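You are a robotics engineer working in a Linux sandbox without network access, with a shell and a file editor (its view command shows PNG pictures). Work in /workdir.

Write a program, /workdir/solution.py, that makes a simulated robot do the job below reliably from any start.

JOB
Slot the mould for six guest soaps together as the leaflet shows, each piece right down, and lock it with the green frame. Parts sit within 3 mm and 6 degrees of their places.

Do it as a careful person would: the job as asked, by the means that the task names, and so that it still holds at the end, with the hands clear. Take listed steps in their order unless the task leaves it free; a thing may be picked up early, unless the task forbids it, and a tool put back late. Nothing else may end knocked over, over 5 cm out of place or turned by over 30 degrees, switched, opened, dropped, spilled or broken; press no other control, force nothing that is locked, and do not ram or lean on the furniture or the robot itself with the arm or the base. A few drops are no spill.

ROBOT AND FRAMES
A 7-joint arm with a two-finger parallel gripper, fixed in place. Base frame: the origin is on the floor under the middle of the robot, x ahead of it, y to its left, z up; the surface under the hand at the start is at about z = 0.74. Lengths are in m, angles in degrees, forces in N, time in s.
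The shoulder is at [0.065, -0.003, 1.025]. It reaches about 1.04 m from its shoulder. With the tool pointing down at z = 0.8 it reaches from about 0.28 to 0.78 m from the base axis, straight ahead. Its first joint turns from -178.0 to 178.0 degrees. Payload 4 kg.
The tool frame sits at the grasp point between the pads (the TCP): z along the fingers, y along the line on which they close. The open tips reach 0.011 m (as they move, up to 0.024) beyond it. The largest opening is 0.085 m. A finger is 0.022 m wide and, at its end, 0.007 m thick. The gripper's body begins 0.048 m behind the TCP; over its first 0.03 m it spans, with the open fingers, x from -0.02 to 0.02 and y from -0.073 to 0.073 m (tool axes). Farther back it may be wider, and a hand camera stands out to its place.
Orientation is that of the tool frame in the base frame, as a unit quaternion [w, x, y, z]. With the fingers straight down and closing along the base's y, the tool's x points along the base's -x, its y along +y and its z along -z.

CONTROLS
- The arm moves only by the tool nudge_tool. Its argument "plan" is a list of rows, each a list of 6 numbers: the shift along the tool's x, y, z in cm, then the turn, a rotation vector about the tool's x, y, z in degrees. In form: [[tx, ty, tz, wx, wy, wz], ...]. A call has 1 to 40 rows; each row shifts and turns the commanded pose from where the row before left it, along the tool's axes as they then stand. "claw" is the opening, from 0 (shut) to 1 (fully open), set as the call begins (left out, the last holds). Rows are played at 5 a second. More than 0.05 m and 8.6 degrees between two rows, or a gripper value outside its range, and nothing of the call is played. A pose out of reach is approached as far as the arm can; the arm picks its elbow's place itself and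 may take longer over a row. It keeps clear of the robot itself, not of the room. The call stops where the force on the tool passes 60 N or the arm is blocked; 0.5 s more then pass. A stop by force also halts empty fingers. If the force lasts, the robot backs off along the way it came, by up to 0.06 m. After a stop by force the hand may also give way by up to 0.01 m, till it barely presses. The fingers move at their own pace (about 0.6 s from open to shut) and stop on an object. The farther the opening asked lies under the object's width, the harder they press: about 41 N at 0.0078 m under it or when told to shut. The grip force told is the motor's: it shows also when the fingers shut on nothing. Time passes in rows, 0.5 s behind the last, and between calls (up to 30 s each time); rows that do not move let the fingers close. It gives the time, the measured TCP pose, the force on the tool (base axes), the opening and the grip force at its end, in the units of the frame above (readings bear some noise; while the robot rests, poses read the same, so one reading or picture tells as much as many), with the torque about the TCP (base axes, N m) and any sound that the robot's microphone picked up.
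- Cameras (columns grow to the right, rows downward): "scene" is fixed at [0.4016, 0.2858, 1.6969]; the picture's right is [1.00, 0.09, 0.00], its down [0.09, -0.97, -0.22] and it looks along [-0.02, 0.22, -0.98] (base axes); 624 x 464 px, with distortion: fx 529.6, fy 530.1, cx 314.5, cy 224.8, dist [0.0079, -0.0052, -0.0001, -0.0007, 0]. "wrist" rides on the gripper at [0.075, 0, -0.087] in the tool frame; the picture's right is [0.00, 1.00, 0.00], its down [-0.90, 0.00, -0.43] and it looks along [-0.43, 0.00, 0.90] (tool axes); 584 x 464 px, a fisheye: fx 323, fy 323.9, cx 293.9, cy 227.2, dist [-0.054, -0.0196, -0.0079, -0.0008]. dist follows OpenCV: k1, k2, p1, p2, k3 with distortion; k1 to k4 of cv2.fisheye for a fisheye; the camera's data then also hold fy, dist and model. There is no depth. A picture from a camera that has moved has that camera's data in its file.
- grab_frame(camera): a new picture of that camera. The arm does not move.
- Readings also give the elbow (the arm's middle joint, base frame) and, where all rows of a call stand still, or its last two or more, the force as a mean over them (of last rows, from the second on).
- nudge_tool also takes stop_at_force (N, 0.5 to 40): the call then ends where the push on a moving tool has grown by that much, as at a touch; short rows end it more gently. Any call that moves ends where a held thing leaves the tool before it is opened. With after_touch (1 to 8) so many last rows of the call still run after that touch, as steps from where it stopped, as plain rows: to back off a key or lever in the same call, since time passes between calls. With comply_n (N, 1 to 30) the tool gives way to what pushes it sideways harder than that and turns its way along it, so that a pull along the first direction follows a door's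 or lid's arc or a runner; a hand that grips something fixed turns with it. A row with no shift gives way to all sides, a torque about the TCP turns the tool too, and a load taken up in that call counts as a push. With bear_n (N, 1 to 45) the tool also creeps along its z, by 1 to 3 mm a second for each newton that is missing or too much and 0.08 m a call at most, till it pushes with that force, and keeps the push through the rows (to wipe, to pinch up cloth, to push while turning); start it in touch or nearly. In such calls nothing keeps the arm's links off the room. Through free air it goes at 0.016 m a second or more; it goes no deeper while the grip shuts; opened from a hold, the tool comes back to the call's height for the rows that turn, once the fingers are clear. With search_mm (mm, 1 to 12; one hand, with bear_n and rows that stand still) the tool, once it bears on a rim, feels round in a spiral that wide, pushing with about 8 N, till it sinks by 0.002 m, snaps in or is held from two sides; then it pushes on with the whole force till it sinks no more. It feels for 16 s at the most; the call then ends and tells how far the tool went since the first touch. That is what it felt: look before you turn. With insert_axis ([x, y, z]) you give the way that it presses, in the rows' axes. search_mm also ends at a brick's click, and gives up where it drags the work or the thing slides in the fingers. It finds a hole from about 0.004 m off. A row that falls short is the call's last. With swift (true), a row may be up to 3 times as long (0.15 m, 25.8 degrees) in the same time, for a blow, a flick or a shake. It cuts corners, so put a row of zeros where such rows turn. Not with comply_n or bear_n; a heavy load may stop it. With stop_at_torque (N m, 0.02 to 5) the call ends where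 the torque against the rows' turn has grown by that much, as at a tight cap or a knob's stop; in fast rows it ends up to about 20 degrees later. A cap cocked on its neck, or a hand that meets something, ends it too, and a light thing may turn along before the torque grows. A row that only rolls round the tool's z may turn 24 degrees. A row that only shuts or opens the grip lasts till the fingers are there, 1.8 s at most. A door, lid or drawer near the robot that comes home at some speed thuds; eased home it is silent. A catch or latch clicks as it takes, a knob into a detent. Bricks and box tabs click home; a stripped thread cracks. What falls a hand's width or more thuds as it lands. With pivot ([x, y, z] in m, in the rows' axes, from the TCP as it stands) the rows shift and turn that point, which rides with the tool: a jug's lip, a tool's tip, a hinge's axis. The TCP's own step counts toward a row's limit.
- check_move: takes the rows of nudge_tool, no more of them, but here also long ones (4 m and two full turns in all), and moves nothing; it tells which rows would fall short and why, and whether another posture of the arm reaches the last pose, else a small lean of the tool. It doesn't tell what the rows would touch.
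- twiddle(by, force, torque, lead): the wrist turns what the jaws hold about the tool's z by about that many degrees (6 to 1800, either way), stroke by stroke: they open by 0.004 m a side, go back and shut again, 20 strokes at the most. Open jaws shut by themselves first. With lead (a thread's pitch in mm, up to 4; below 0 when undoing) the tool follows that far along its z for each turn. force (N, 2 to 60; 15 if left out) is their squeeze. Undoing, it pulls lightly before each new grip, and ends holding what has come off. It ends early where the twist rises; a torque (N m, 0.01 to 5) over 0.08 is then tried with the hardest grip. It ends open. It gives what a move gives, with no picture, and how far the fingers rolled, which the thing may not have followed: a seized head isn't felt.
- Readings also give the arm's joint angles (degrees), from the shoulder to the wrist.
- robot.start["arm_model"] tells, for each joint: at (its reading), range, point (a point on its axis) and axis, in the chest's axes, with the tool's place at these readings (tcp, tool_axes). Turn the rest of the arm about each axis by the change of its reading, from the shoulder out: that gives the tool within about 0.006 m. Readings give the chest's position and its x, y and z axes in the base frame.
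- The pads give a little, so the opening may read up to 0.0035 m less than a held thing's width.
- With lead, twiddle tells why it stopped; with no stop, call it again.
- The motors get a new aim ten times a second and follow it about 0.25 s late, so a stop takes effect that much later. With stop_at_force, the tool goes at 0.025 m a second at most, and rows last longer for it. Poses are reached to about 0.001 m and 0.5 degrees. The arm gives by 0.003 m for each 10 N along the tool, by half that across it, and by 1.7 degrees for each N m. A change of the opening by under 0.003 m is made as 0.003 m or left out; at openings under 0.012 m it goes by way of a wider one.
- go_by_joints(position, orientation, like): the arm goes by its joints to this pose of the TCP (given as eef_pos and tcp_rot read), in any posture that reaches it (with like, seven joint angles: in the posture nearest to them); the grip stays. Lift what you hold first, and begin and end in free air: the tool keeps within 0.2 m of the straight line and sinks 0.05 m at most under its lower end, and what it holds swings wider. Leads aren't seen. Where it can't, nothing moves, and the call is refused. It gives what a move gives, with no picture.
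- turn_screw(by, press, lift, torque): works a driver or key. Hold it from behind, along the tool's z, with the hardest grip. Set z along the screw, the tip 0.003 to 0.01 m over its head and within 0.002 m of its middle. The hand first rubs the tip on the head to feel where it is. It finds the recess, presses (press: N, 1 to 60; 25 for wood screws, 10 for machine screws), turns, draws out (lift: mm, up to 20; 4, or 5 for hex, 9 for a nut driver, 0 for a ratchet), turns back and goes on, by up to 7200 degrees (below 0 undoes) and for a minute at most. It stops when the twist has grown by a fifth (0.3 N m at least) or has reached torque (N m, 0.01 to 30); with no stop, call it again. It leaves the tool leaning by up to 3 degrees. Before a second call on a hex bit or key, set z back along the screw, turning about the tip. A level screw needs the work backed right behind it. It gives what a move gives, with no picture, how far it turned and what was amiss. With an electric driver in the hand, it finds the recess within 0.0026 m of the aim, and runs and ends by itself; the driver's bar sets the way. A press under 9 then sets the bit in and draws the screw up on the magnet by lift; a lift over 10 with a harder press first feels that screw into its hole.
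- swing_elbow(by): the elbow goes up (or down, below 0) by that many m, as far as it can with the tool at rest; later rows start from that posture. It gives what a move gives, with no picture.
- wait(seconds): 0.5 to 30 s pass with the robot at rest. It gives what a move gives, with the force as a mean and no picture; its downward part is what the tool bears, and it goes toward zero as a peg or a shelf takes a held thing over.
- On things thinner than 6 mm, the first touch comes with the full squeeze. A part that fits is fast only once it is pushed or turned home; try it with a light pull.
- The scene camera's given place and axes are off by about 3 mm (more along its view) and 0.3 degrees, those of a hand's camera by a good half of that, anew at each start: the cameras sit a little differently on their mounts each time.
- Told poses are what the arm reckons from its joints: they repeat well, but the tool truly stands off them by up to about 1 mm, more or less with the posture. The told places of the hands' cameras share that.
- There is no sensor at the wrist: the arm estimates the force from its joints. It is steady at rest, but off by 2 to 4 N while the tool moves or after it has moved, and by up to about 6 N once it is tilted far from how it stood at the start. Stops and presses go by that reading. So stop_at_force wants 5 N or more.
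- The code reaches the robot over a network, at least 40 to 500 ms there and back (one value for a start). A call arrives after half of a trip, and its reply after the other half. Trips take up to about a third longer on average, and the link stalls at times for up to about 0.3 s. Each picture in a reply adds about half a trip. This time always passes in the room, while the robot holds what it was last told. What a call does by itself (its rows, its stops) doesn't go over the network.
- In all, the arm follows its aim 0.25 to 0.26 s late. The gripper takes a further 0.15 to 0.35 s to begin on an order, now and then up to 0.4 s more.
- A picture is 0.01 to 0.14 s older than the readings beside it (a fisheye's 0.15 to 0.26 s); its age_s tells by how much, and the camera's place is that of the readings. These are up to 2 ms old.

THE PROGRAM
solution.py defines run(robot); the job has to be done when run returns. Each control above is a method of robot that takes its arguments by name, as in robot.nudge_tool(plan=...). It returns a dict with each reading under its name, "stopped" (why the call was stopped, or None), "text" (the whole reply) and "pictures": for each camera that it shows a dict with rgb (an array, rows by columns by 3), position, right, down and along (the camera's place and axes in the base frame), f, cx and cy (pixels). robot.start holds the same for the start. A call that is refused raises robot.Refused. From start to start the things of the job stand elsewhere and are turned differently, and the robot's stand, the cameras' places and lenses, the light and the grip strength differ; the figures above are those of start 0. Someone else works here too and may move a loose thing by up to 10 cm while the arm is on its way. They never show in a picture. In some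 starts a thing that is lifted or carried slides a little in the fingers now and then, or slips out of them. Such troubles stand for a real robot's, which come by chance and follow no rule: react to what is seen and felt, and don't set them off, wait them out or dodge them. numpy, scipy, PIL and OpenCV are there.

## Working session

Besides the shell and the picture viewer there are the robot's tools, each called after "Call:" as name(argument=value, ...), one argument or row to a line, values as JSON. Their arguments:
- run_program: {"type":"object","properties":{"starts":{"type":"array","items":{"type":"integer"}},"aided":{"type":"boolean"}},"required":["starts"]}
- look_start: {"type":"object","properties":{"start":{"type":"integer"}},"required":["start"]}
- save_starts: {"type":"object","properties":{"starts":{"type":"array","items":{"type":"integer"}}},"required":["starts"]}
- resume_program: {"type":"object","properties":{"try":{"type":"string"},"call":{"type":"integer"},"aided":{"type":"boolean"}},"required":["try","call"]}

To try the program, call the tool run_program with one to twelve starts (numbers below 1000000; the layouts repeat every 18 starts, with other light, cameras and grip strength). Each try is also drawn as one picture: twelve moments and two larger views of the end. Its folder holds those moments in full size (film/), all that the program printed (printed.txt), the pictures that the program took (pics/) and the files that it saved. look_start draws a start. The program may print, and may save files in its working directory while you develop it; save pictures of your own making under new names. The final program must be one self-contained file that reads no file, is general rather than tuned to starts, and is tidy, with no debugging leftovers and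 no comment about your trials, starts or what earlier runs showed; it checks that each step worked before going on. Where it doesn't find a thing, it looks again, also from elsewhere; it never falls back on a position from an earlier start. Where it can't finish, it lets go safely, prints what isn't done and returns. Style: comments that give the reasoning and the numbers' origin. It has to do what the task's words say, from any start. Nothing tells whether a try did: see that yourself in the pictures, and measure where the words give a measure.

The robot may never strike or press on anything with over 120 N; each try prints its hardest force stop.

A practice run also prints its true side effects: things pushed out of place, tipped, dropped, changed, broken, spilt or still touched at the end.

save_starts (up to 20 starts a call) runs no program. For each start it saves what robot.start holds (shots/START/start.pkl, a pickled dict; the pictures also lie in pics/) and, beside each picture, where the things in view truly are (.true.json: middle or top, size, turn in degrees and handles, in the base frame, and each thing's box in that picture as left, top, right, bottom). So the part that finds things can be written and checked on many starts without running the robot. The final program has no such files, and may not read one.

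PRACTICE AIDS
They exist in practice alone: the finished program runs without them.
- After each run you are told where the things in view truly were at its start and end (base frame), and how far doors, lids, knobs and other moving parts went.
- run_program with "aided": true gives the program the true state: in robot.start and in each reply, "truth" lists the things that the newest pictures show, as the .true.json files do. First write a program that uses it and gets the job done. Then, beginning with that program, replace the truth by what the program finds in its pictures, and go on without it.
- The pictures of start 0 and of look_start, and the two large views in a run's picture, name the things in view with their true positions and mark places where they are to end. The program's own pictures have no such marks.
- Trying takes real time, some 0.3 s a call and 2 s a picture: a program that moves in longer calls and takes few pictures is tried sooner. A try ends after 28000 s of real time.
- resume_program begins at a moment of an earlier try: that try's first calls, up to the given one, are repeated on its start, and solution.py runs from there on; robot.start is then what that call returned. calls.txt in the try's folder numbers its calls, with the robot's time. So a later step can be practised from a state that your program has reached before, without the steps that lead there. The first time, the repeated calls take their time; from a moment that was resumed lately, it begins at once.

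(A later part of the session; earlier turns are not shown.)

```bash
cd /workdir; head -c 29000 dev/p2_vision.py
```

```text
# ---------------------------------------------------------------- seeing

# The hand camera's told place in the tool frame; its view leans 25.5 degrees towards the fingers.
CAMERA = pose(0.075, 0, -0.087, pitch=-25.5) @ pose(yaw=90)


def camera_pose(picture):
    T = pose(*picture["position"])
    T[:3, :3] = Rotation.from_matrix(np.c_[picture["right"], picture["down"], picture["along"]]).as_matrix()
    return T


def hues(rgb):
    logs = np.log(rgb + 0.02)
    return logs[..., [0, 2]] - logs[..., 1:2]


class View:
    """One picture with its camera."""

    def __init__(self, picture, told, opening):
        self.lens, self.told, self.opening = picture, told, opening
        self.rgb = np.asarray(picture["rgb"], np.float32) / 255
        self.on_hand = picture.get("model") == "fisheye"
        self.tool = told @ inv(CAMERA) if self.on_hand else None
        # Blur mixes light, not grey levels: only with the gamma undone does an edge stay in its place.
        self.light = cv2.GaussianBlur(self.rgb ** 2.2, (0, 0), 0.6)
        # The table top, by far the largest blue thing, tells the camera's colour cast.
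        every = hues(self.rgb[::3, ::3][self.rgb[::3, ::3, 2] > 0.3])
        blueness = every[:, 1] - every[:, 0]
        table = every[(blueness > 0.6 * np.percentile(blueness, 90)) & (every[:, 1] > 0)]
        self.cast = np.median(table, axis=0) - BLUE if len(table) > 500 else np.zeros(2)

    def project(self, points):
        """Pixels of points given in the camera's axes."""
        lens, k = self.lens, self.lens["dist"]
        x, y, z = points.T
        if self.on_hand:
            r = np.hypot(x, y) + 1e-12
            a = np.arctan2(r, z)
            scale = a * (1 + k[0] * a ** 2 + k[1] * a ** 4 + k[2] * a ** 6 + k[3] * a ** 8) / r
            u, v = x * scale, y * scale
        else:
            x, y = x / np.maximum(z, 1e-3), y / np.maximum(z, 1e-3)
            r2 = np.minimum(x * x + y * y, 2.0)
            scale = 1 + k[0] * r2 + k[1] * r2 ** 2 + k[4] * r2 ** 3
            u = x * scale + 2 * k[2] * x * y + k[3] * (r2 + 2 * x * x)
            v = y * scale + 2 * k[3] * x * y + k[2] * (r2 + 2 * y * y)
        return np.c_[lens["f"] * u + lens["cx"], lens["fy"] * v + lens["cy"]]

    def rays(self, pixels):
        """Unit rays of pixels in the camera's axes; the lens bends them alike all round its centre."""
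        centre, angles = np.array([self.lens["cx"], self.lens["cy"]]), np.linspace(0, 62 if self.on_hand else 45, 99) * DEG
        radii = self.project(np.c_[np.sin(angles), 0 * angles, np.cos(angles)])[:, 0] - centre[0]
        out = (pixels - centre) * [1, self.lens["f"] / self.lens["fy"]]
        radius = np.linalg.norm(out, axis=1) + 1e-9
        off_axis = np.interp(radius, radii, angles)
        return np.c_[out * (np.sin(off_axis) / radius)[:, None], np.cos(off_axis)]

    def covers(self, points, pixels):
        """Which points fall within the picture; the fisheye's round field ends at about 57 degrees."""
        rows, columns = self.rgb.shape[:2]
        ahead = points[:, 2] > np.cos(57 * DEG) * np.linalg.norm(points, axis=1)
        return ahead & (pixels > 3).all(1) & (pixels < [columns - 4, rows - 4]).all(1)

    def likeness(self, rgb, hue, width):
        """How near these colours are to a hue, from 0 to 1."""
        return np.exp(-0.5 * ((hues(rgb) - self.cast - hue) ** 2).sum(-1) / width ** 2)

    def edges(self, outline, radius):
        """Offsets along the outline's normals, in quarter pixels, and at each the slope of the light and
        the contrast in grey levels. An edge with another hue on its inner side counts for less."""
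        steps = np.arange(-radius - 2, radius + 2.01, 0.25)
        across = outline.pixels[:, None] + steps[:, None] * outline.normals[:, None]
        along = np.c_[-outline.normals[:, 1], outline.normals[:, 0]][:, None]
        light = np.maximum(np.mean([cv2.remap(self.light, (across + side * along).astype(np.float32), None,
                                              cv2.INTER_CUBIC, borderMode=cv2.BORDER_REPLICATE)
                                    for side in (-1, 0, 1)], axis=0), 0)
        grey = light ** (1 / 2.2)
        slope = np.linalg.norm(light[:, 9:-3] - light[:, 3:-9], axis=2)
        contrast = 255 * np.linalg.norm(grey[:, 9:-3] - grey[:, 3:-9], axis=2) / 1.5
        like = self.likeness(grey, outline.body.shape.hue, 0.2)
        own = np.where(outline.inner[:, None], np.minimum(like[:, :-12], like[:, 12:]), like[:, :-12])
        return steps[6:-6], slope, contrast, 0.15 + 0.85 * own

    def nearest_edges(self, outline, radius):
        """For each point: the offset in pixels to the most likely edge, and how sure that edge is (0 to 1)."""
        steps, slope, contrast, own = self.edges(outline, radius)
        peak = np.zeros(slope.shape, bool)
        peak[:, 2:-2] = (slope[:, 2:-2] >= slope[:, 1:-3]) & (slope[:, 2:-2] > slope[:, 3:-1])
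        merit = peak * contrast * own * np.exp(-0.5 * (steps / radius) ** 2)
        row, best = np.arange(len(merit)), np.clip(merit.argmax(1), 2, len(steps) - 3)
        a, b, c = slope[row, best - 2], slope[row, best], slope[row, best + 2]
        offset = steps[best] + 0.5 * np.clip(0.5 * (a - c) / np.minimum(a - 2 * b + c, -1e-9), -1, 1)
        # Grain alone gives a contrast of about 2 grey levels.
        sure = np.clip((contrast[row, best] - 2) / 8, 0, 1) * np.minimum(2 * own[row, best], 1)
        return offset, sure * (merit.max(1) > 0)


class Outline:
    """The edge points of one body that a view should show."""

    def __init__(self, body, index, view, camera):
        self.body, self.ways = body, body.shape.ways[index]
        place = inv(camera) @ body.world(view.tool)
        self.points = apply(place, body.shape.points[index])
        self.pixels = view.project(self.points)
        slopes = np.stack([(view.project(self.points + 1e-6 * e) - self.pixels) / 1e-6 for e in np.eye(3)], 2)
        tangents = np.einsum("nij,nj->ni", slopes, self.ways @ place[:3, :3].T)
        length = np.linalg.norm(tangents, axis=1) + 1e-9
        self.normals = np.c_[-tangents[:, 1], tangents[:, 0]] / length[:, None]
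        self.pull = np.einsum("ni,nij->nj", self.normals, slopes)
        # Normals point away from the body; swell is how many pixels an edge moves as the body grows.
        swell = (self.pull * (body.shape.outs[index] @ place[:3, :3].T)).sum(1)
        sign = np.where(swell < 0, -1, 1)[:, None]
        self.normals, self.pull, self.swell = self.normals * sign, self.pull * sign, np.abs(swell)
        # An inner edge has a face of the body in view on either side, and often hardly any contrast.
        sight = (inv(place)[:3, 3] - body.shape.points[index]) * body.shape.outs[index]
        self.inner = (sight > 0.1 * np.linalg.norm(sight, axis=1)[:, None]).sum(1) == 2
        # An edge seen end-on tells nothing, and one on the underside is blurred by its own shadow.
        self.weight = np.clip(length / np.linalg.norm(self.pull, axis=1) / 0.5, 0, 1) ** 2
        if not body.held():
            self.weight *= np.where(body.shape.points[index, 2] < 0.1 * MM, 0.2, 1)
        # The camera lies in the plane of a held plate, so only edges across the plate tell how it has slid.
        self.blind = np.zeros((len(index), 6), bool)
        if body.held() and body.shape is not FRAME:
            self.blind[:, [0, 2, 4]] = self.ways[:, 1:2] == 0

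    def jacobian(self, frame):
        """Pixels that the points move along their normals per twist of a frame (given in camera axes)."""
        pull = self.pull @ frame[:3, :3]
        return np.c_[pull, np.cross(apply(inv(frame), self.points), pull)] * ~self.blind


CELL = 3 * MM


def plan_grid(middle):
    steps = np.arange(-0.6, 0.6, CELL)
    return np.stack(np.meshgrid(middle[0] + steps, middle[1] + steps), -1)


def stencil(outlines, yaw):
    """Convex outlines, turned by yaw and filled in on a small grid round their origin."""
    mask = np.zeros((99, 99), np.float32)
    for corners in outlines:
        hull = cv2.convexHull(np.int32((corners @ pose(yaw=yaw)[:2, :2].T / CELL + 49) * 16))
        cv2.fillConvexPoly(mask, hull, 1, shift=4)
    return mask


class Scene:
    """What is known of the things, and the fitting of their edges to pictures."""

    def __init__(self):
        self.bodies = []
        self.mount = np.zeros(6)

    def camera(self, view):
        return view.told @ twist(self.mount) if view.on_hand else view.told

    def present(self, view):
        return [b for b in self.bodies if view.on_hand or not b.held()]

    def screens(self, view):
        """The shapes that can hide something in a view, with their places."""
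        hand = [(blinkers(round(view.opening / MM)), view.tool)] if view.on_hand else []
        return [(b.shape, b.world(view.tool)) for b in self.present(view)] + hand

    def visible(self, view, camera, points):
        """Which points of the room are in the picture and behind neither the hand nor a known thing."""
        seen, eye = apply(inv(camera), points), camera[:3, 3]
        index = np.flatnonzero(view.covers(seen, view.project(seen)))
        for shape, place in self.screens(view):
            index = index[shape.hit(place, eye, points[index] - eye) >= 1]
        return index

    def outlines(self, view, camera, bodies):
        """The outlines of these bodies, of what they carry, and of what is in the hand."""
        found = []
        for body in self.present(view):
            if not body.held() and not any(b in bodies for b in body.chain()):
                continue
            index = self.visible(view, camera, apply(body.world(view.tool), body.shape.points))
            if len(index):
                found.append(Outline(body, index, view, camera))
        if found:
            # Two edges less than 3 pixels apart merge in the blur and pull each other off.
            every = np.vstack([o.pixels for o in found])
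            tree = cKDTree(every)
            for o in found:
                distance, other = tree.query(o.pixels, k=12, distance_upper_bound=5)
                apart = every[np.minimum(other, len(every) - 1)] - o.pixels[:, None]
                across = np.abs(np.einsum("nkj,nj->nk", apart, o.normals))
                along = np.sqrt(np.maximum((apart ** 2).sum(2) - across ** 2, 0))
                crowded = ((distance < 5) & (across > 0.5) & (across < 3) & (along > 1.5)).any(1)
                o.weight = o.weight * np.where(crowded, 0.5 if o.body.held() else 0.1, 1)
        return found

    def fit(self, views, free, radii=(4, 3, 2, 1.5, 1.5), mount=None, slack=None):
        """Move the free bodies till their edges lie on those of the pictures.

        free maps a body to its spread, or to (spread, expected pose). With mount, the hand camera's
        seat is fitted too; with slack, each picture may have been taken that far from where it is told.
        """
        bodies = list(free)
        sigma = [free[b][0] if isinstance(free[b], tuple) else free[b] for b in bodies]
        expected = [free[b][1] if isinstance(free[b], tuple) else b.local for b in bodies]
        fixed = np.full(6, 1e-9)
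        sigma += [fixed if mount is None else mount] + [fixed if slack is None else slack] * len(views)
        # Blur makes a body look a little fatter or thinner. That must not pass for its being nearer or
        # farther, so each body has a swell as a further unknown.
        stiffness = np.r_[np.concatenate(sigma), np.full(len(bodies), 0.15 * MM)] ** -2.0
        slips = np.zeros((len(views), 6))
        seat = 6 * len(bodies)
        for radius in radii:
            off = np.concatenate([gap(e, b.local) for e, b in zip(expected, bodies)]
                                 + [self.mount * (mount is not None), slips.ravel(), np.zeros(len(bodies))])
            normal, pull = np.diag(stiffness), -stiffness * off
            for n, view in enumerate(views):
                shift = view.tool @ twist(slips[n]) @ inv(view.tool) if view.on_hand else np.eye(4)
                camera = shift @ self.camera(view)
                for o in self.outlines(view, camera, bodies):
                    movers = [b for b in o.body.chain() if b in free]
                    if not movers:
                        continue
                    offset, sure = view.nearest_edges(o, radius)
                    # Edge places are good to about half a pixel; faint and far-off ones count less.
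                    weight = o.weight * sure ** 2 / (1 + (offset / (0.3 * radius)) ** 2) / 0.5 ** 2
                    J = np.zeros((len(offset), len(off)))
                    for b in movers:
                        at = 6 * bodies.index(b)
                        J[:, at:at + 6] = o.jacobian(inv(camera) @ b.world(view.tool))
                    J[:, bodies.index(movers[0]) - len(bodies)] = o.swell
                    if view.on_hand:
                        J[:, seat:seat + 6] = -o.jacobian(np.eye(4))
                        J[:, seat + 6 * n + 6:seat + 6 * n + 12] = -o.jacobian(inv(CAMERA))
                    normal += J.T @ (J * weight[:, None])
                    pull += J.T @ (weight * offset)
            step = np.linalg.solve(normal, pull)
            self.swells = step[-len(bodies):] * 1e3  #DBG
            step = step[:-len(bodies)].reshape(-1, 6)
            for b, s in zip(bodies, step):
                b.local = b.local @ twist(s)
            self.mount = self.mount + step[len(bodies)]
            slips += step[len(bodies) + 1:]
        return slips

    def match(self, view, bodies, ways=(0, 1)):
        """The share of these bodies' edges that the picture shows within a pixel.

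        A thing that was shifted along its length still matches with its long edges, so the edges that
        run along two of its axes are counted apart and the worse share is told.
        """
        hits, due = np.zeros(2), np.zeros(2)
        for o in self.outlines(view, self.camera(view), bodies):
            if o.body in bodies:
                offset, sure = view.nearest_edges(o, 2)
                hit = (np.abs(offset) < 1) * sure
                kinds = o.ways[:, ways] * (o.weight * np.where(o.inner, 0.25 + 0.75 * sure, 1))[:, None]
                hits, due = hits + hit @ kinds, due + kinds.sum(0)
        overall = hits.sum() / max(due.sum(), 10)
        return ((hits + 2 * overall) / (due + 2)).min()

    def search(self, view, body, limits):
        """Try all poses of a body (with what it carries) within limits, in three of its six ways."""
        camera = self.camera(view)
        mine = [o for o in self.outlines(view, camera, [body]) if body in o.body.chain()]
        if not mine:
            return
        ways = np.flatnonzero(limits)
        J = np.vstack([o.jacobian(inv(camera) @ body.world(view.tool))[:, ways] for o in mine])
        # Edges across the body are few, but they alone tell where it is along its length.
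        weight = np.concatenate([o.weight * (2 - o.ways[:, 0]) for o in mine])
        radius = int(np.clip((np.abs(J) @ limits[ways]).max(), 4, 60))
        found = [view.edges(o, radius) for o in mine]
        steps = found[0][0]
        merit = weight[:, None] * np.vstack([(0.3 + np.tanh(contrast / 15)) * own for _, _, contrast, own in found])
        # The grid is so fine that most points move by 1.5 pixels at the most from node to node.
        counts = np.clip(np.percentile(np.abs(J), 97, axis=0) * limits[ways] / 1.5, 1, 16).astype(int)
        grid = np.stack(np.meshgrid(*[np.linspace(-1, 1, 2 * c + 1) for c in counts]), -1).reshape(-1, len(ways))
        # Among poses that look alike, the one nearest to the present one wins.
        score = -np.linalg.norm(grid, axis=1)
        grid = (grid * limits[ways]).astype(np.float32)
        for j, m in zip(J.astype(np.float32), merit):
            score += m[np.clip(np.rint((grid @ j - steps[0]) * 4).astype(int), 0, len(steps) - 1)]
        body.local = body.local @ twist(np.eye(6)[:, ways] @ grid[score.argmax()])

    def chart(self, view, grid, hue, z):
        """How like a hue the picture is at the nodes of a level grid."""
        seen = apply(inv(self.camera(view)), np.c_[grid.reshape(-1, 2), np.full(grid.size // 2, z)])
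        pixels = view.project(seen)
        pixels = np.where(view.covers(seen, pixels)[:, None], pixels, -9).reshape(grid.shape)
        return cv2.remap(view.likeness(view.rgb, hue, 0.13).astype(np.float32), pixels.astype(np.float32), None,
                         cv2.INTER_LINEAR)

    def sweep(self, view, body, count=2):
        """The few flat poses at which the picture's colours look most like the body with all it carries."""
        camera = self.camera(view)
        grid = plan_grid(camera[:3, 3] + camera[:3, 2] * (TABLE_Z - camera[2, 3]) / min(camera[2, 2], -0.5))
        flat = pose(*body.local[:2, 3], yaw=heading(body.local))
        layers = {}
        for part in self.bodies:
            if body in part.chain():
                corners = apply(inv(flat) @ part.world(), part.shape.corners)
                top = round(float(corners[..., 2].max(1).min()), 3)
                layers.setdefault((part.shape.hue, top), []).extend(corners[..., :2])
        charts = [self.chart(view, grid, hue, top) for hue, top in layers]
        best, yaws = np.full(grid.shape[:2], -np.inf), np.zeros(grid.shape[:2])
        for yaw in range(0, 360, 6):
            score = 0
            for chart, outlines in zip(charts, layers.values()):
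                # The hue counts for a pose inside the outline, and against it in a band 12 mm wide round it.
                mask = stencil(outlines, yaw)
                band = cv2.dilate(mask, cv2.getStructuringElement(cv2.MORPH_ELLIPSE, (9, 9))) - mask
                score = score + cv2.filter2D(chart, -1, mask / mask.sum() - band / band.sum()) / len(charts)
            yaws[score > best] = yaw
            best = np.maximum(best, score)
        found = []
        for _ in range(count):
            at = np.unravel_index(best.argmax(), best.shape)
            found.append((best[at], pose(*grid[at], yaw=yaws[at]) @ inv(flat) @ body.local))
            best[np.linalg.norm(grid - grid[at], axis=2) < 0.04] = -np.inf
        return found


class Traces:
    """What a view says of a piece that has gone astray, for every second pixel.

    evidence is 1 where the colour is the piece's although something else should be seen, -1 where it is
    the colour that should be seen, and 0 where that cannot be told. depth is the way to what should be seen.
    """

    def __init__(self, scene, view, hue):
        self.view, self.camera = view, scene.camera(view)
        rgb = cv2.GaussianBlur(view.rgb, (0, 0), 1.0)[::2, ::2]
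        size = rgb.shape[:2]
        pixels = 2.0 * np.indices(size)[::-1].reshape(2, -1).T
        rays = view.rays(pixels)
        self.rays = rays @ self.camera[:3, :3].T
        depth, due = np.full(len(rays), np.inf), np.tile(BLUE, (len(rays), 1))
        for shape, place in scene.screens(view):
            hit = shape.hit(place, self.camera[:3, 3], self.rays)
            due[hit < depth] = shape.hue or hue
            depth = np.minimum(depth, hit)
        seen = hues(rgb).reshape(-1, 2) - view.cast
        own, other = np.linalg.norm(seen - hue, axis=1), np.linalg.norm(seen - due, axis=1)
        # Dark pixels have no hue to speak of, and next to a known thing of the same hue nothing is sure.
        unsure = cv2.dilate(np.uint8((due == hue).all(1)).reshape(size), np.ones((5, 5))).ravel() > 0
        allowed = (own < 0.2) & (rgb.max(2).ravel() > 0.2) & ~unsure
        self.evidence = (np.clip((other - own) / 0.12, -1, allowed) * view.covers(rays, pixels)).reshape(size)
        self.depth = depth.reshape(size)

    def patches(self):
        """For each patch of the piece's colour: its size on the table and its middle, taken as 2 cm high."""
        count, labels = cv2.connectedComponents(
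            cv2.morphologyEx(np.uint8(self.evidence > 0.5), cv2.MORPH_OPEN, np.ones((2, 2))))
        eye, found = self.camera[:3, 3], []
        for label in range(1, count):
            rays = self.rays[labels.ravel() == label]
            way = (TABLE_Z + 0.02 - eye[2]) / min(rays[:, 2].mean(), -0.2)
            found.append((len(rays) * (2 * way / self.view.lens["f"]) ** 2, eye + way * rays.mean(0)))
        return [patch for patch in found if patch[0] > 100 * MM ** 2]

    def score(self, shape, points, turns, middles):
        """For many poses: the evidence summed over the shape's silhouette, from points strewn through it."""
        seen = apply(inv(self.camera), (points @ turns.transpose(0, 2, 1) + middles[:, None]).reshape(-1, 3))
        column, row = np.clip(np.rint(self.view.project(seen) / 2).astype(int), 0, np.flip(self.depth.shape) - 1).T
        evidence = self.evidence[row, column]
        # What a known thing hides says nothing, unless it shows the piece after all.
        hidden = np.linalg.norm(seen, axis=1) > self.depth[row, column] + 2 * MM
        evidence = np.where(hidden, np.minimum(-evidence, 0) - 0.1, evidence).reshape(len(turns), -1).mean(1)
        sight = np.einsum("nij,ni->nj", turns, middles - self.camera[:3, 3])
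        sizes = shape.boxes[:, 1] - shape.boxes[:, 0]
        faces = (sizes.prod(1)[:, None] / sizes).sum(0)
        return evidence * (np.abs(sight) @ faces) / np.linalg.norm(sight, axis=1) ** 3


def hunt(traces, shape, near, rng):
    """The pose, turned any way, at which a shape near this place best covers its traces in all views.

    Random poses are bred: the best twentieth of each round is copied with ever smaller changes.
    """
    points = rng.uniform(shape.low, shape.high, (2000, 3))
    points = points[shape.holds(points)][:120] - shape.middle
    corners = shape.corners.reshape(-1, 3) - shape.middle
    count = 2000
    turns = Rotation.from_quat(rng.normal(size=(count, 4))).as_matrix()
    middles = near + rng.normal(size=(count, 3)) * [0.02, 0.02, 0.03]
    for scale in np.geomspace(1, 0.07, 14):
        # Nothing lies under the table, or higher than on top of the mould.
        lowest = (turns[:, 2] @ corners.T).min(1)
        middles[:, 2] = np.clip(middles[:, 2], TABLE_Z - lowest, TABLE_Z + 0.07 - lowest)
        order = np.argsort(-sum(t.score(shape, points, turns, middles) for t in traces))
        best = pose(*middles[order[0]])
        best[:3, :3] = turns[order[0]]
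        parents, vigour = order[np.arange(count) % (count // 20)], scale * rng.uniform(0, 1, (count, 1))
        middles = middles[parents] + rng.normal(size=(count, 3)) * 0.015 * vigour
        turns = turns[parents] @ Rotation.from_rotvec(rng.normal(size=(count, 3)) * [40, 20, 20] * DEG * vigour).as_matrix()
    return best @ pose(*-shape.middle)
```

```bash
cd /workdir; cat dev/p3_arm.py; cat dev/dbg.py
```

```text
# ---------------------------------------------------------------- moving

FLIP = pose(roll=180)          # a tool that points down, in the axes of an upright thing
TRAVEL_Z = TABLE_Z + 0.145     # the mould's 63 mm, the 55 mm of a held side, and the 25 mm that it may slide
STILL = [0.0] * 6


class Arm:
    """Absolute tool poses on top of nudge_tool, whose rows add up from the last commanded pose."""

    def __init__(self, robot):
        self.robot = robot
        self.reading = robot.start
        self.seen = None
        self.aim = self.tool
        self.errors = []
        self.camera_at(robot.start["pictures"]["wrist"])
        model = robot.start["arm_model"]
        points = np.array(model["point"])
        self.shoulder = np.array(robot.start["chest position"]) + [points[0, 0], points[0, 1], points[1, 2]]
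        self.span = np.linalg.norm(points[3] - points[1]) + np.linalg.norm(points[5] - points[3])
        self.hand_length = np.linalg.norm(np.array(model["tcp"]) - points[5])

    @property
    def tool(self):
        """The tool's pose; a hand picture tells its turn ten times finer than the readings do."""
        if self.seen is not None:
            return self.seen
        w, x, y, z = self.reading["tcp_rot"]
        T = pose(*self.reading["eef_pos"])
        T[:3, :3] = Rotation.from_quat([x, y, z, w]).as_matrix()
        return T

    @property
    def opening(self):
        return self.reading["width"]

    def camera_at(self, picture):
        """The hand camera's pose in the frame of the tool's readings.

        Its told pose is off from those by a shift and a turn that stay the same in the room, a millimetre
        and a tenth of a degree or so. The mean over all pictures takes the readings' rounding out of them.
        """
        told, due = camera_pose(picture), self.tool @ CAMERA
        self.errors.append(np.r_[(due - told)[:3, 3], Rotation.from_matrix((due @ inv(told))[:3, :3]).as_rotvec()])
        error = twist(np.mean(self.errors, axis=0))
        told[:3, :3] = error[:3, :3] @ told[:3, :3]
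        return pose(*error[:3, 3]) @ told

    def look(self, camera="wrist"):
        # A picture is up to 0.26 s old and the arm creeps on for a moment, so let it come to rest first.
        self.reading, self.seen = self.robot.wait(seconds=0.5), None
        reply = self.robot.grab_frame(camera=camera)
        picture = reply["pictures"][camera]
        view = View(picture, self.camera_at(picture) if camera == "wrist" else camera_pose(picture), self.opening)
        if view.on_hand and np.abs(mmdeg(gap(self.tool, view.tool))[:3]).max() > 0.5: say("   TOOLDIFF", mmdeg(gap(self.tool, view.tool)))  #DBG
        view.truth = reply.get("truth")  #DBG
        self.seen = view.tool
        return view

    def wrist(self, T):
        return apply(T, np.array([0, 0, -self.hand_length])) - self.shoulder

    def spare(self, T):
        """How much longer the arm is than this pose needs."""
        return self.span - np.linalg.norm(self.wrist(T))

    def swivel(self, T):
        """The last joint's angle at this pose with the elbow straight up; it ends at 175 degrees."""
        x, y, _ = self.wrist(T)
        return wrap(heading(T) - np.degrees(np.arctan2(y, x)))

    def play(self, rows, **options):
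        """Play rows; tells whether they ran to their end."""
        for first in range(0, len(rows), 40):
            plan = rows[first:first + 40]
            self.reading, self.seen = self.robot.nudge_tool(plan=plan, **options), None
            if self.reading.get("sound") or "heard" in self.reading["text"]: say("   SOUND", self.reading.get("sound"), [l for l in self.reading["text"].split("\n") if "heard" in l or "sound" in l])  #DBG
            path = [self.aim]
            for row in plan:
                start, way = path[-1], np.r_[np.divide(row[:3], 100), np.multiply(row[3:], DEG)]
                path += [start @ twist(way * share) for share in (0.25, 0.5, 0.75, 1)]
            self.aim = path[-1]
            if self.reading["stopped"] or "out of reach" in self.reading["text"]:
                say("   stopped:", (self.reading["stopped"] or "")[:70], self.reading["wrist_force"], [l for l in self.reading["text"].split("\n") if "reach" in l], self.reading["joint angles"])  #DBG
                # After a touch the commanded pose stays on the rows' line, as far along as the tool got.
                misses = [np.linalg.norm(gap(T, self.tool) * [1, 1, 1, 0.1, 0.1, 0.1]) for T in path]
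                self.aim = path[np.argmin(misses)] if min(misses) < 3 * MM else self.tool
                return False
        return True

    def move(self, *poses, step=0.04, turn=7.0, **options):
        """Go through these poses in straight lines, by at most step and turn a row."""
        rows, here = [], self.aim
        for goal in poses:
            start, way = here, gap(here, goal)
            count = int(max(1, np.ceil(np.linalg.norm(way[:3]) / step),
                            np.ceil(np.linalg.norm(way[3:]) / DEG / turn)))
            for k in range(1, count + 1):
                there = start @ twist(way * k / count)
                row = gap(here, there)
                rows.append([float(v) for v in np.r_[row[:3] * 100, row[3:] / DEG]])
                here = there
        done = self.play(rows + [STILL], **options)
        if LANDED: say("      landed", mmdeg(gap(self.aim, self.tool)), "F", self.reading["wrist_force"], "spare %.3f" % self.spare(self.aim), "j3", self.reading["joint angles"][2])  #DBG
        return done

    def grip(self, opening):
        self.play([STILL], claw=float(np.clip(opening / 0.085, 0, 1)))

    def straighten(self):
        """Bring the arm into its plain posture, elbow up, in which every joint has room on both sides."""
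        x, y, _ = self.wrist(self.tool)
        for swing, radius in ((0, 0.45), (0, 0.38), (20, 0.45), (-20, 0.45), (0, 0.52)):
            bearing = np.arctan2(y, x) / DEG + swing
            goal = pose(*self.shoulder[:2], TABLE_Z + 0.33, yaw=bearing) @ pose(x=radius, yaw=90) @ FLIP
            try:
                self.reading = self.robot.go_by_joints(
                    position=goal[:3, 3].tolist(), like=[bearing, 20, 0, 80, 0, 80, 90],
                    orientation=np.roll(Rotation.from_matrix(goal[:3, :3]).as_quat(), 1).tolist())
            except self.robot.Refused as refusal:
                say("refused", refusal)  #DBG
                continue
            self.seen = None
            self.aim = self.tool
            say("straightened", self.reading["joint angles"], self.reading["clock"], self.reading["stopped"])  #DBG
            if self.reading["joint angles"][1] > 0 and abs(self.reading["joint angles"][2]) < 20:
                return

    def within_reach(self, T):
        """The pose, drawn in towards the shoulder as far as it must be to leave the elbow a little bent."""
        wrist = self.wrist(T)
        radius, most = np.hypot(*wrist[:2]), np.sqrt(max((self.span - 0.008) ** 2 - wrist[2] ** 2, 0.01))
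        return pose(*(wrist[:2] * min(0, most / radius - 1))) @ T

    def travel(self, goal, pivot=np.eye(4), **options):
        """Up, across and down to a pose, turning the way round that keeps the last joint off its end.

        The pivot, a pose in the tool frame, goes across in a straight line.
        """
        here = self.aim
        height = max(TRAVEL_Z, here[2, 3], goal[2, 3])
        first, last = raised(here, height - here[2, 3]) @ pivot, raised(goal, height - goal[2, 3]) @ pivot
        swivel, joint = self.swivel(here), self.reading["joint angles"][6]
        if abs(swivel - joint) > 180:
            swivel += 360 * np.sign(joint - swivel)
        orbit = wrap(heading(goal) - self.swivel(goal) - heading(here) + self.swivel(here))
        turn = self.swivel(goal) - swivel + orbit
        lean = Rotation.from_matrix((inv(pose(yaw=turn) @ here) @ goal)[:3, :3]).as_rotvec()
        count = int(max(1, np.ceil(np.linalg.norm(last[:3, 3] - first[:3, 3]) / 0.03), np.ceil(abs(turn) / 6.5)))
        poses = []
        for share in np.linspace(0, 1, count + 1):
            T = pose(yaw=turn * share) @ here @ twist(np.r_[0, 0, 0, lean * share]) @ pivot
            T[:3, 3] = first[:3, 3] + share * (last[:3, 3] - first[:3, 3])
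            poses.append(self.within_reach(T @ inv(pivot)))
        done = self.move(*poses, self.within_reach(goal), step=0.04, turn=8.0, **options)
        self.trim()
        return done

    def trim(self):
        """In free air, learn from where the tool landed.

        The arm lands in steps of about a millimetre, so only half of a small miss is taken for real.
        """
        miss = gap(self.aim, self.tool)
        small = np.linalg.norm(miss[:3]) < 1.3 * MM and np.linalg.norm(miss[3:]) < 0.7 * DEG
        self.aim = self.aim @ twist(miss * (0.5 if small else 1))
import json,pickle,glob,os
np.set_printoptions(suppress=True,precision=2,linewidth=160)
def mmdeg(v): return np.r_[v[:3]*1e3,np.degrees(v[3:])]
def load_view(path,opening=0.085):
    d=json.load(open(path[:-4]+'.json')); d={k:(np.array(v) if isinstance(v,list) else v) for k,v in d.items()}
    d['rgb']=cv2.imread(path)[:,:,::-1]; return View(d,camera_pose(d),opening)
def overlay(sc,view,k=2):
    vis=cv2.resize((view.rgb[:,:,::-1]*255).astype('u1'),None,fx=k,fy=k,interpolation=cv2.INTER_CUBIC)
    for o in sc.outlines(view,sc.camera(view),sc.bodies):
        off,c=view.nearest_edges(o,2)
        for a,f,cc,w in zip(o.pixels,off,c,o.weight):
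            col=(255,80,0) if w<0.15 else (0,255,255) if cc<.5 else (0,255,0) if abs(f)<0.7 else (0,0,255)
            cv2.circle(vis,tuple(np.round(((a+0.5)*k-0.5)*8).astype(int)),8,col,-1,cv2.LINE_AA,3)
    return vis
def say(*a): print(*a)
SNAP=[0]
def snap(job,view,tag):
    SNAP[0]+=1
    d=dict(lens={k:v for k,v in view.lens.items()},opening=view.opening,told=view.told,mount=job.scene.mount,tag=tag,truth=getattr(view,'truth',None),
           bodies=[(b.shape.name,b.local,None if b.parent is None else 'hand' if b.parent is HAND else job.scene.bodies.index(b.parent)) for b in job.scene.bodies])
    d['lens']['rgb']=cv2.imencode('.png',np.asarray(view.lens['rgb']))[1].tobytes()
    pickle.dump(d,open('snap%03d.pkl'%SNAP[0],'wb')); print('      [snap %d]'%SNAP[0],end=' ')
def unsnap(path):
    d=pickle.load(open(path,'rb')); d['lens']['rgb']=cv2.imdecode(np.frombuffer(d['lens']['rgb'],'u1'),1)
    sc=Scene(); sc.mount=d['mount']; sh={s.name:s for s in (BASE,SIDE,END,SHORT,LONG,FRAME,LONG_RACK,SHORT_RACK)}
    sc.bodies=[Body(sh[n],l) for n,l,p in d['bodies']]
    for b,(n,l,p) in zip(sc.bodies,d['bodies']): b.parent=None if p is None else HAND if p=='hand' else sc.bodies[p]
    v=View(d['lens'],d['told'] if 'told' in d else camera_pose(d['lens']),d['opening'])
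    if 'seat' in d: v.tool=v.told@inv(d['seat'])
    return sc,v
LANDED=False
NAMES={'base':'mould base','side':'mould side','end':'mould end','frame':'clamping frame'}
def vs_truth(job,piece,view):
    t=getattr(view,'truth',None)
    if not t: return ''
    W=piece.world(view.tool); c=apply(W,(piece.shape.low+piece.shape.high)/2)
    ts=[x for x in t if x['name']==NAMES.get(piece.shape.name,piece.shape.name)]
    if not ts: return 'T:none'
    x=min(ts,key=lambda x:np.linalg.norm(np.array(x['centre'])-c))
    return 'T:%s tilt %s'%(np.round(W[:3,:3].T@(np.array(x['centre'])-c)*1e3,1),x.get('tilt'))
```

```bash
cd /workdir; sed -n 1,300p dev/p4_job.py
```

```text
# ---------------------------------------------------------------- the job

class Fit:
    """How a kind of piece is held and how it enters the mould; lengths are given in mm.

    grips: places for the TCP; thickness: what the pads close on; half: how far its ends are from its
    middle; rims: heights over its seat at which it can be caught; lead: how far it is shifted lengthwise
    to bring one end clear; guide and marks: the parts that receive it, and where.
    """

    def __init__(self, grips, thickness, half, rims, lead, guide=None, marks=(), turns=(0, 180), lean=0,
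                 release=-1.5, slides=spread(2, 0, 12, 0, 1, 0), leeway=spread(0.25, 0.7, 1.2, 0.05, 0.3, 0.3)):
        self.slides, self.leeway, self.release = slides, leeway, release * MM
        self.grips, self.guide, self.turns, self.lean = grips, guide, turns, lean
        self.thickness, self.half, self.lead = thickness * MM, half * MM, lead * MM
        self.rims, self.marks = np.multiply(rims, MM), np.multiply(marks, MM)


FITS = {
    # The pads span the ledge; only one way round do the grooves face inwards.
    SIDE: Fit([pose(0, -0.0025, 0.053)], 12.8, 99.8, [8], 1.5, turns=(0,), slides=spread(3, 0, 12, 0, 3, 0)),
    END: Fit([pose(z=0.045)], 7.6, 44.7, [47], 0.45, SIDE, [(44.7, 0, 47), (-44.7, 0, 47)], release=7),
    SHORT: Fit([pose(z=0.045)], 3.9, 44.7, [47], 0.45, SIDE, [(44.7, 0, 47), (-44.7, 0, 47)], release=7),
    LONG: Fit([pose(z=0.045)], 3.9, 84.2, [47, 23], 1.2, SHORT, [(29, 0, 35), (-29, 0, 35)], lean=15),
    # Held by a tab, so high that the inner finger stays above the mould's end. It fits round the mould,
    # so it is shifted the other way.
    FRAME: Fit([pose(s * 0.1059, 0, 0.037, yaw=90) for s in (1, -1)], 9.6, 101.1, [10], -1.2, SIDE,
               [(x, y, 10) for x in (100, -100) for y in (50, -50)],
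               slides=spread(0, 3, 12, 3, 0, 0), leeway=spread(0.7, 2, 4, 2, 2, 0.5)),
}

# The leaflet's steps 2 to 6, with the seats in the base's axes.
STEPS = [(SIDE, [pose(yaw=a) @ pose(0, -0.0464, 0.008) for a in (0, 180)]),
         (END, [pose(x, 0, 0.016, yaw=90) for x in (0.089, -0.089)]),
         (SHORT, [pose(x, 0, 0.016, yaw=90) for x in (0.029, -0.029)]),
         (LONG, [pose(z=0.016)]),
         (FRAME, [pose(z=0.053)])]

OPEN = 0.026          # leaves 6 mm round the thickest grip and still fits into a cell of the mould
SPARE = 0.014         # of the arm's length is kept in hand, so that the elbow never locks straight
CLEAR = 3.5 * MM      # over a rim: more than the error in a held piece's height
DIP = 5 * MM          # under a rim: enough to tell a caught end from a free one although arm and pads give
# Shifts along and across (mm) at which a caught piece is tried again; the steps are smaller than the play.
DITHER = [(0, 0), (0.3, 0.4), (0.5, -0.7), (0.5, 1.1), (1.0, 0), (-0.7, 0), (0.8, -1.4)]
ON_TABLE = spread(5, 5, 0.4, 0.1, 0.1, 3)
IN_RACK = spread(3, 3, 0.5, 0.5, 0.1, 1)
IN_MOULD = spread(0.3, 0.5, 0.15, 0.7, 0.1, 0.4)
PLAY = spread(1.2, 1.5, 0, 0, 0, 1.5)
TIPPED = pose(z=0.0005, roll=7)       # a side pushed past its balance rests so on its groove's outer rim


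class Unfinished(Exception):
    pass


class Dropped(Exception):
    pass


class Moved(Exception):
    pass


def level(T, z):
    return pose(T[0, 3], T[1, 3], z, yaw=heading(T))


def stance(half, offset, heights):
    """A piece's pose over its seat from its lengthwise shift, its ends' shifts across and their heights."""
    shift, *across = offset
    return pose(shift, np.mean(across), np.mean(heights), yaw=(across[0] - across[1]) / (2 * half) / DEG,
                pitch=(heights[1] - heights[0]) / (2 * half) / DEG)


class Job:
    def __init__(self, robot):
        self.arm, self.scene = Arm(robot), Scene()
        origin = pose(z=TABLE_Z)
        self.base, self.frame = Body(BASE, origin), Body(FRAME, origin)
        long_rack, short_rack = Body(LONG_RACK, origin), Body(SHORT_RACK, origin)
        self.racks = [long_rack, short_rack]
        self.pieces = [Body(shape, pose(0, y, 0.006), long_rack)
                       for shape, y in ((SIDE, 0), (SIDE, -0.044), (LONG, 0.044))]
        self.pieces += [Body(shape, pose(x, y, 0.006), short_rack)
                        for shape, y in ((END, -0.023), (SHORT, 0.023)) for x in (0.061, -0.061)]
        self.pieces.append(self.frame)
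        self.scene.bodies = [self.base] + self.racks + self.pieces
        self.seats = {}
        self.held = self.anchor = self.origin = None

    # ------------------------------------------------------------ looking

    def family(self, body):
        return [b for b in self.scene.bodies if body in b.chain()]

    def beliefs(self, body):
        """How far a thing on the table, and each piece seated in it, may stand from where it was last seen."""
        free = {body: (ON_TABLE, level(body.local, TABLE_Z))}
        for piece, seat in self.seats.items():
            if piece.parent is body:
                expected = seat @ twist(np.clip(gap(seat, piece.local), -PLAY, PLAY))
                free[piece] = (IN_MOULD, expected @ TIPPED if self.tipped(piece) else expected)
        return free

    def sides(self):
        return [piece for piece in self.seats if piece.shape is SIDE]

    def tipped(self, piece):
        """Whether this is a side whose top is farther out than its groove's play explains."""
        top = apply(inv(self.seats[piece]) @ piece.local, piece.shape.high * [0, 0, 1])
        return piece.shape is SIDE and top[1] < -4 * MM

    def follow_side(self, view, side):
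        """A side that no longer matches the picture has probably been tipped, or has fallen back."""
        share, before = self.scene.match(view, [side]), side.local
        if share < 0.6:
            side.local = self.seats[side] @ pose(roll=3.5)
            self.scene.search(view, side, spread(1.2, 0.8, 0, 5, 0, 0))
            self.scene.fit([view], {side: IN_MOULD}, radii=(2.5, 1.5))
            if self.scene.match(view, [side]) < max(share + 0.2, 0.6):
                side.local = before
            else:  #DBG
                say("   side refit %.2f" % share, mmdeg(gap(before, side.local)))  #DBG

    def settle(self, view, body, reach=6, turn=2.5, least=0.5):
        """Fit a thing that lies within reach (mm) and turn of its last place; tells whether it is there."""
        before = {b: b.local for b in self.family(body)}
        self.scene.search(view, body, spread(reach, reach, 0, 0, 0, turn))
        self.scene.fit([view], {body: self.beliefs(body)[body]}, radii=(4, 3))
        for side in self.sides() if body is self.base else ():
            self.follow_side(view, side)
        self.scene.fit([view], self.beliefs(body), radii=(2.5, 2, 1.5, 1.5))
        share = self.scene.match(view, [b for b in before if b not in self.racks])
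        say("   settle", body.shape.name, "match %.2f" % share, "moved", mmdeg(gap(before[body], body.local)))  #DBG
        snap(self, view, "settle")  #DBG
        if share < least:
            for b, local in before.items():
                b.local = local
        return share >= least

    def overhead(self, T, height=0.16, turn=0):
        """A tool pose from which the hand camera looks down on this place, from its far side."""
        way = T[:2, 3] - self.arm.shoulder[:2]
        facing = np.degrees(np.arctan2(way[1], way[0])) + turn
        return self.arm.within_reach(pose(*T[:2, 3], TABLE_Z + height, yaw=facing) @ FLIP)

    def views(self):
        """Pictures of the whole work place: from where the arm is, then with the arm out to either side."""
        fixed = self.arm.look("scene")
        yield fixed
        eye, along = fixed.told[:3, 3], fixed.told[:3, 2]
        x, y, _ = eye + along * (TABLE_Z - eye[2]) / along[2] - self.arm.shoulder
        for swing in (-30, 30, 0):
            self.arm.travel(pose(*self.arm.shoulder[:2], TABLE_Z + 0.28, yaw=np.arctan2(y, x) / DEG + swing)
                            @ pose(x=0.45, pitch=-25) @ FLIP)
            yield self.arm.look("scene")
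            yield self.arm.look()

    def find(self, body):
        """Find a thing anywhere on the table by its colours, and make sure of it by its edges from close by."""
        for view in self.views():
            for score, place in self.scene.sweep(view, body, count=2):
                say("   sweep", body.shape.name, "%.2f" % score, place[:2, 3], "%.0f" % heading(place))  #DBG
                if score > 0.2 and np.linalg.norm(place[:2, 3] - self.arm.shoulder[:2]) < 0.85:
                    body.local = place
                    self.arm.travel(self.overhead(place))
                    if self.settle(self.arm.look(), body, reach=14, turn=5):
                        return
        raise Unfinished(f"the {body.shape.name} was not found")

    def calibrate(self):
        """Fit the hand camera's seat: only with the right one does the base stay put as the hand turns."""
        for _ in range(3):
            views = []
            for turn in (-90, 0, 90):
                self.arm.travel(self.overhead(self.base.local, 0.14, turn))
                views.append(self.arm.look())
            if self.settle(views[1], self.base):
                self.scene.fit(views, self.beliefs(self.base), radii=(7, 5, 4, 3, 2, 1.5, 1.5),
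                               mount=spread(2, 2, 2, 0.2, 0.2, 0.2), slack=spread(*[0.15] * 3, *[0.02] * 3))
                say("mount", mmdeg(self.scene.mount), [round(self.scene.match(v, [self.base]), 2) for v in views])  #DBG
                if min(self.scene.match(view, [self.base]) for view in views) > 0.6:
                    return
            self.scene.mount = np.zeros(6)
            self.find(self.base)
        raise Unfinished("the hand camera's pictures of the base do not agree")

    def take_stock(self, rack):
        """Find a rack, then each piece in it by itself, and which way round it stands."""
        self.find(rack)
        view = self.arm.look()
        for piece in self.family(rack)[1:]:
            place, tries = piece.world(), []
            piece.parent = None
            for turn in (0, 180) if piece.shape is SIDE else (0,):
                piece.local = place @ pose(yaw=turn)
                self.scene.search(view, piece, spread(6, 2, 0, 0, 0, 0.7))
                self.scene.fit([view], {piece: IN_RACK})
                tries.append((self.scene.match(view, [piece]), piece.local))
            piece.local = max(tries, key=lambda t: t[0])[1]
            say("   stock", piece.shape.name, [round(t[0], 2) for t in tries], mmdeg(gap(place, piece.local)), vs_truth(self, piece, view))  #DBG
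        snap(self, view, "stock")  #DBG

    # ------------------------------------------------------------ planning

    def strain(self, T):
        """0 for a tool pose that is easily reached; grows by 1 for each mm or degree too far."""
        return max(0, SPARE - self.arm.spare(T)) / MM + max(0, abs(self.arm.swivel(T)) - 150)

    def holds(self, shape):
        """Tool poses on a piece, with their lean: leaning about the closing line lends the arm reach."""
        return [(grip @ pose(yaw=turn, pitch=lean) @ FLIP, lean) for grip in FITS[shape].grips
                for turn in (0, 180) for lean in (0, 5, -5, 10, -10, 15, -15)]

    def plan(self, piece, seats):
        """The hold on a piece and the seat for it that strain the arm least and turn the hand least."""
        fit, options = FITS[piece.shape], []
        for hold, lean in self.holds(piece.shape):
            start = raised(piece.world() @ hold, 0.04)
            for seat in seats:
                for turn in fit.turns:
                    end = raised(self.base.local @ seat @ pose(yaw=turn) @ hold, fit.rims[0] + 0.015)
                    swivels = self.arm.swivel(start), self.arm.swivel(end)
                    cost = (5 * (self.strain(start) + self.strain(end)) + abs(lean - fit.lean)
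                            + 0.01 * (abs(swivels[0] - swivels[1]) + abs(swivels[0])))
                    options.append((cost, hold, seat @ pose(yaw=turn)))
        return min(options, key=lambda o: o[0])

    def free_seats(self, shape):
        taken = [seat[:3, 3] for piece, seat in self.seats.items() if piece.shape is shape]
        return [seat for kind, seats in STEPS if kind is shape for seat in seats
                if all(np.linalg.norm(seat[:3, 3] - t) > 0.01 for t in taken)]

    def out_of_reach(self, place):
        """The worst strain that the empty seats would ask for with the base at this place."""
        return max([0] + [min(self.strain(raised(place @ seat @ hold, FITS[shape].rims[0] + 0.015))
                              for hold, lean in self.holds(shape) if lean == 0)
                          for shape, _ in STEPS for seat in self.free_seats(shape)])

    def room(self, body, shift, others):
        """The least gap in plan between a thing and the others as it is shifted over the table."""
        points = np.vstack([apply(pose(*shift * share) @ body.world(), body.shape.points[::4]) for share in (0.5, 1)])
        gaps = [np.inf]
        for other in others:
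            there = apply(inv(other.world()), points)[:, :2]
            gaps.append(np.maximum(other.shape.low[:2] - there, there - other.shape.high[:2]).max(1).min())
        return min(gaps)

    def shifts(self):
        """Shifts over the table towards the robot, shortest first."""
        way = self.arm.shoulder[:2] - self.base.local[:2, 3]
        inward = np.arctan2(way[1], way[0])
        return [length * np.array([np.cos(inward + a * DEG), np.sin(inward + a * DEG)])
                for length in np.arange(0.005, 0.2, 0.005) for a in (0, 12, -12, 25, -25, 40, -40, 55, -55)]

    def bring_near(self):
        """Draw the mould in by its first side till every seat is within reach, the frame out of its way."""
        if self.out_of_reach(self.base.local) < 2:
            return
        fixed = [b for b in self.scene.bodies if b.chain()[-1] not in (self.base, self.frame)]
        shift = next((s for s in self.shifts() if self.room(self.base, s, fixed) > 4 * MM
                      and self.out_of_reach(pose(*s) @ self.base.local) == 0), None)
        if shift is None:
            raise Unfinished("the mould is out of reach and hemmed in")
        say("bring near", shift * 1e3, "room to frame %.3f" % self.room(self.base, shift, [self.frame]))  #DBG
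        if self.room(self.base, shift, [self.frame]) < 4 * MM:
            drawn = Body(BASE, pose(*shift) @ self.base.local)
            aside = next((s for s in self.shifts() if self.room(self.frame, s, fixed) > 3 * MM
                          and self.room(Body(FRAME, pose(*s) @ self.frame.local), 0 * s, [drawn]) > 10 * MM), shift)
            self.slide(self.frame, aside)
        self.slide(min(self.sides(), key=lambda p: np.linalg.norm(p.world()[:3, 3] - self.arm.shoulder)), shift)

    def easiest_hold(self, piece):
        def cost(hold, lean):
            above = raised(piece.world() @ hold, 0.04)
            return 5 * self.strain(above) + abs(lean) + 0.01 * abs(self.arm.swivel(above))
        return min(self.holds(piece.shape), key=lambda h: cost(*h))[0]

    def stand_up(self, side):
        """Set a tipped side upright by shutting the fingers on it where it should stand."""
        say("STAND UP")  #DBG
        self.arm.travel(raised(self.base.local @ self.seats[side] @ self.easiest_hold(side), 0.04), claw=0.5)
        if not self.settle(self.arm.look(), self.base):
            return self.find(self.base)
        if self.tipped(side):
            if self.arm.move(self.base.local @ self.seats[side] @ self.easiest_hold(side), step=0.005, stop_at_force=10):
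                self.arm.grip(0)
                side.local = self.seats[side]
            self.let_go()
            self.settle(self.arm.look(), self.base)

    def slide(self, handle, shift):
        """Grip a piece where it stands and draw it, with what it is seated in, over the table."""
        thing = handle.chain()[-1]
        if self.close_on(handle, self.easiest_hold(handle)):
            start = self.arm.tool
            self.arm.move(pose(*shift) @ self.arm.aim, step=0.005, stop_at_force=20)
            thing.local = pose(*(self.arm.tool - start)[:2, 3]) @ thing.local
```

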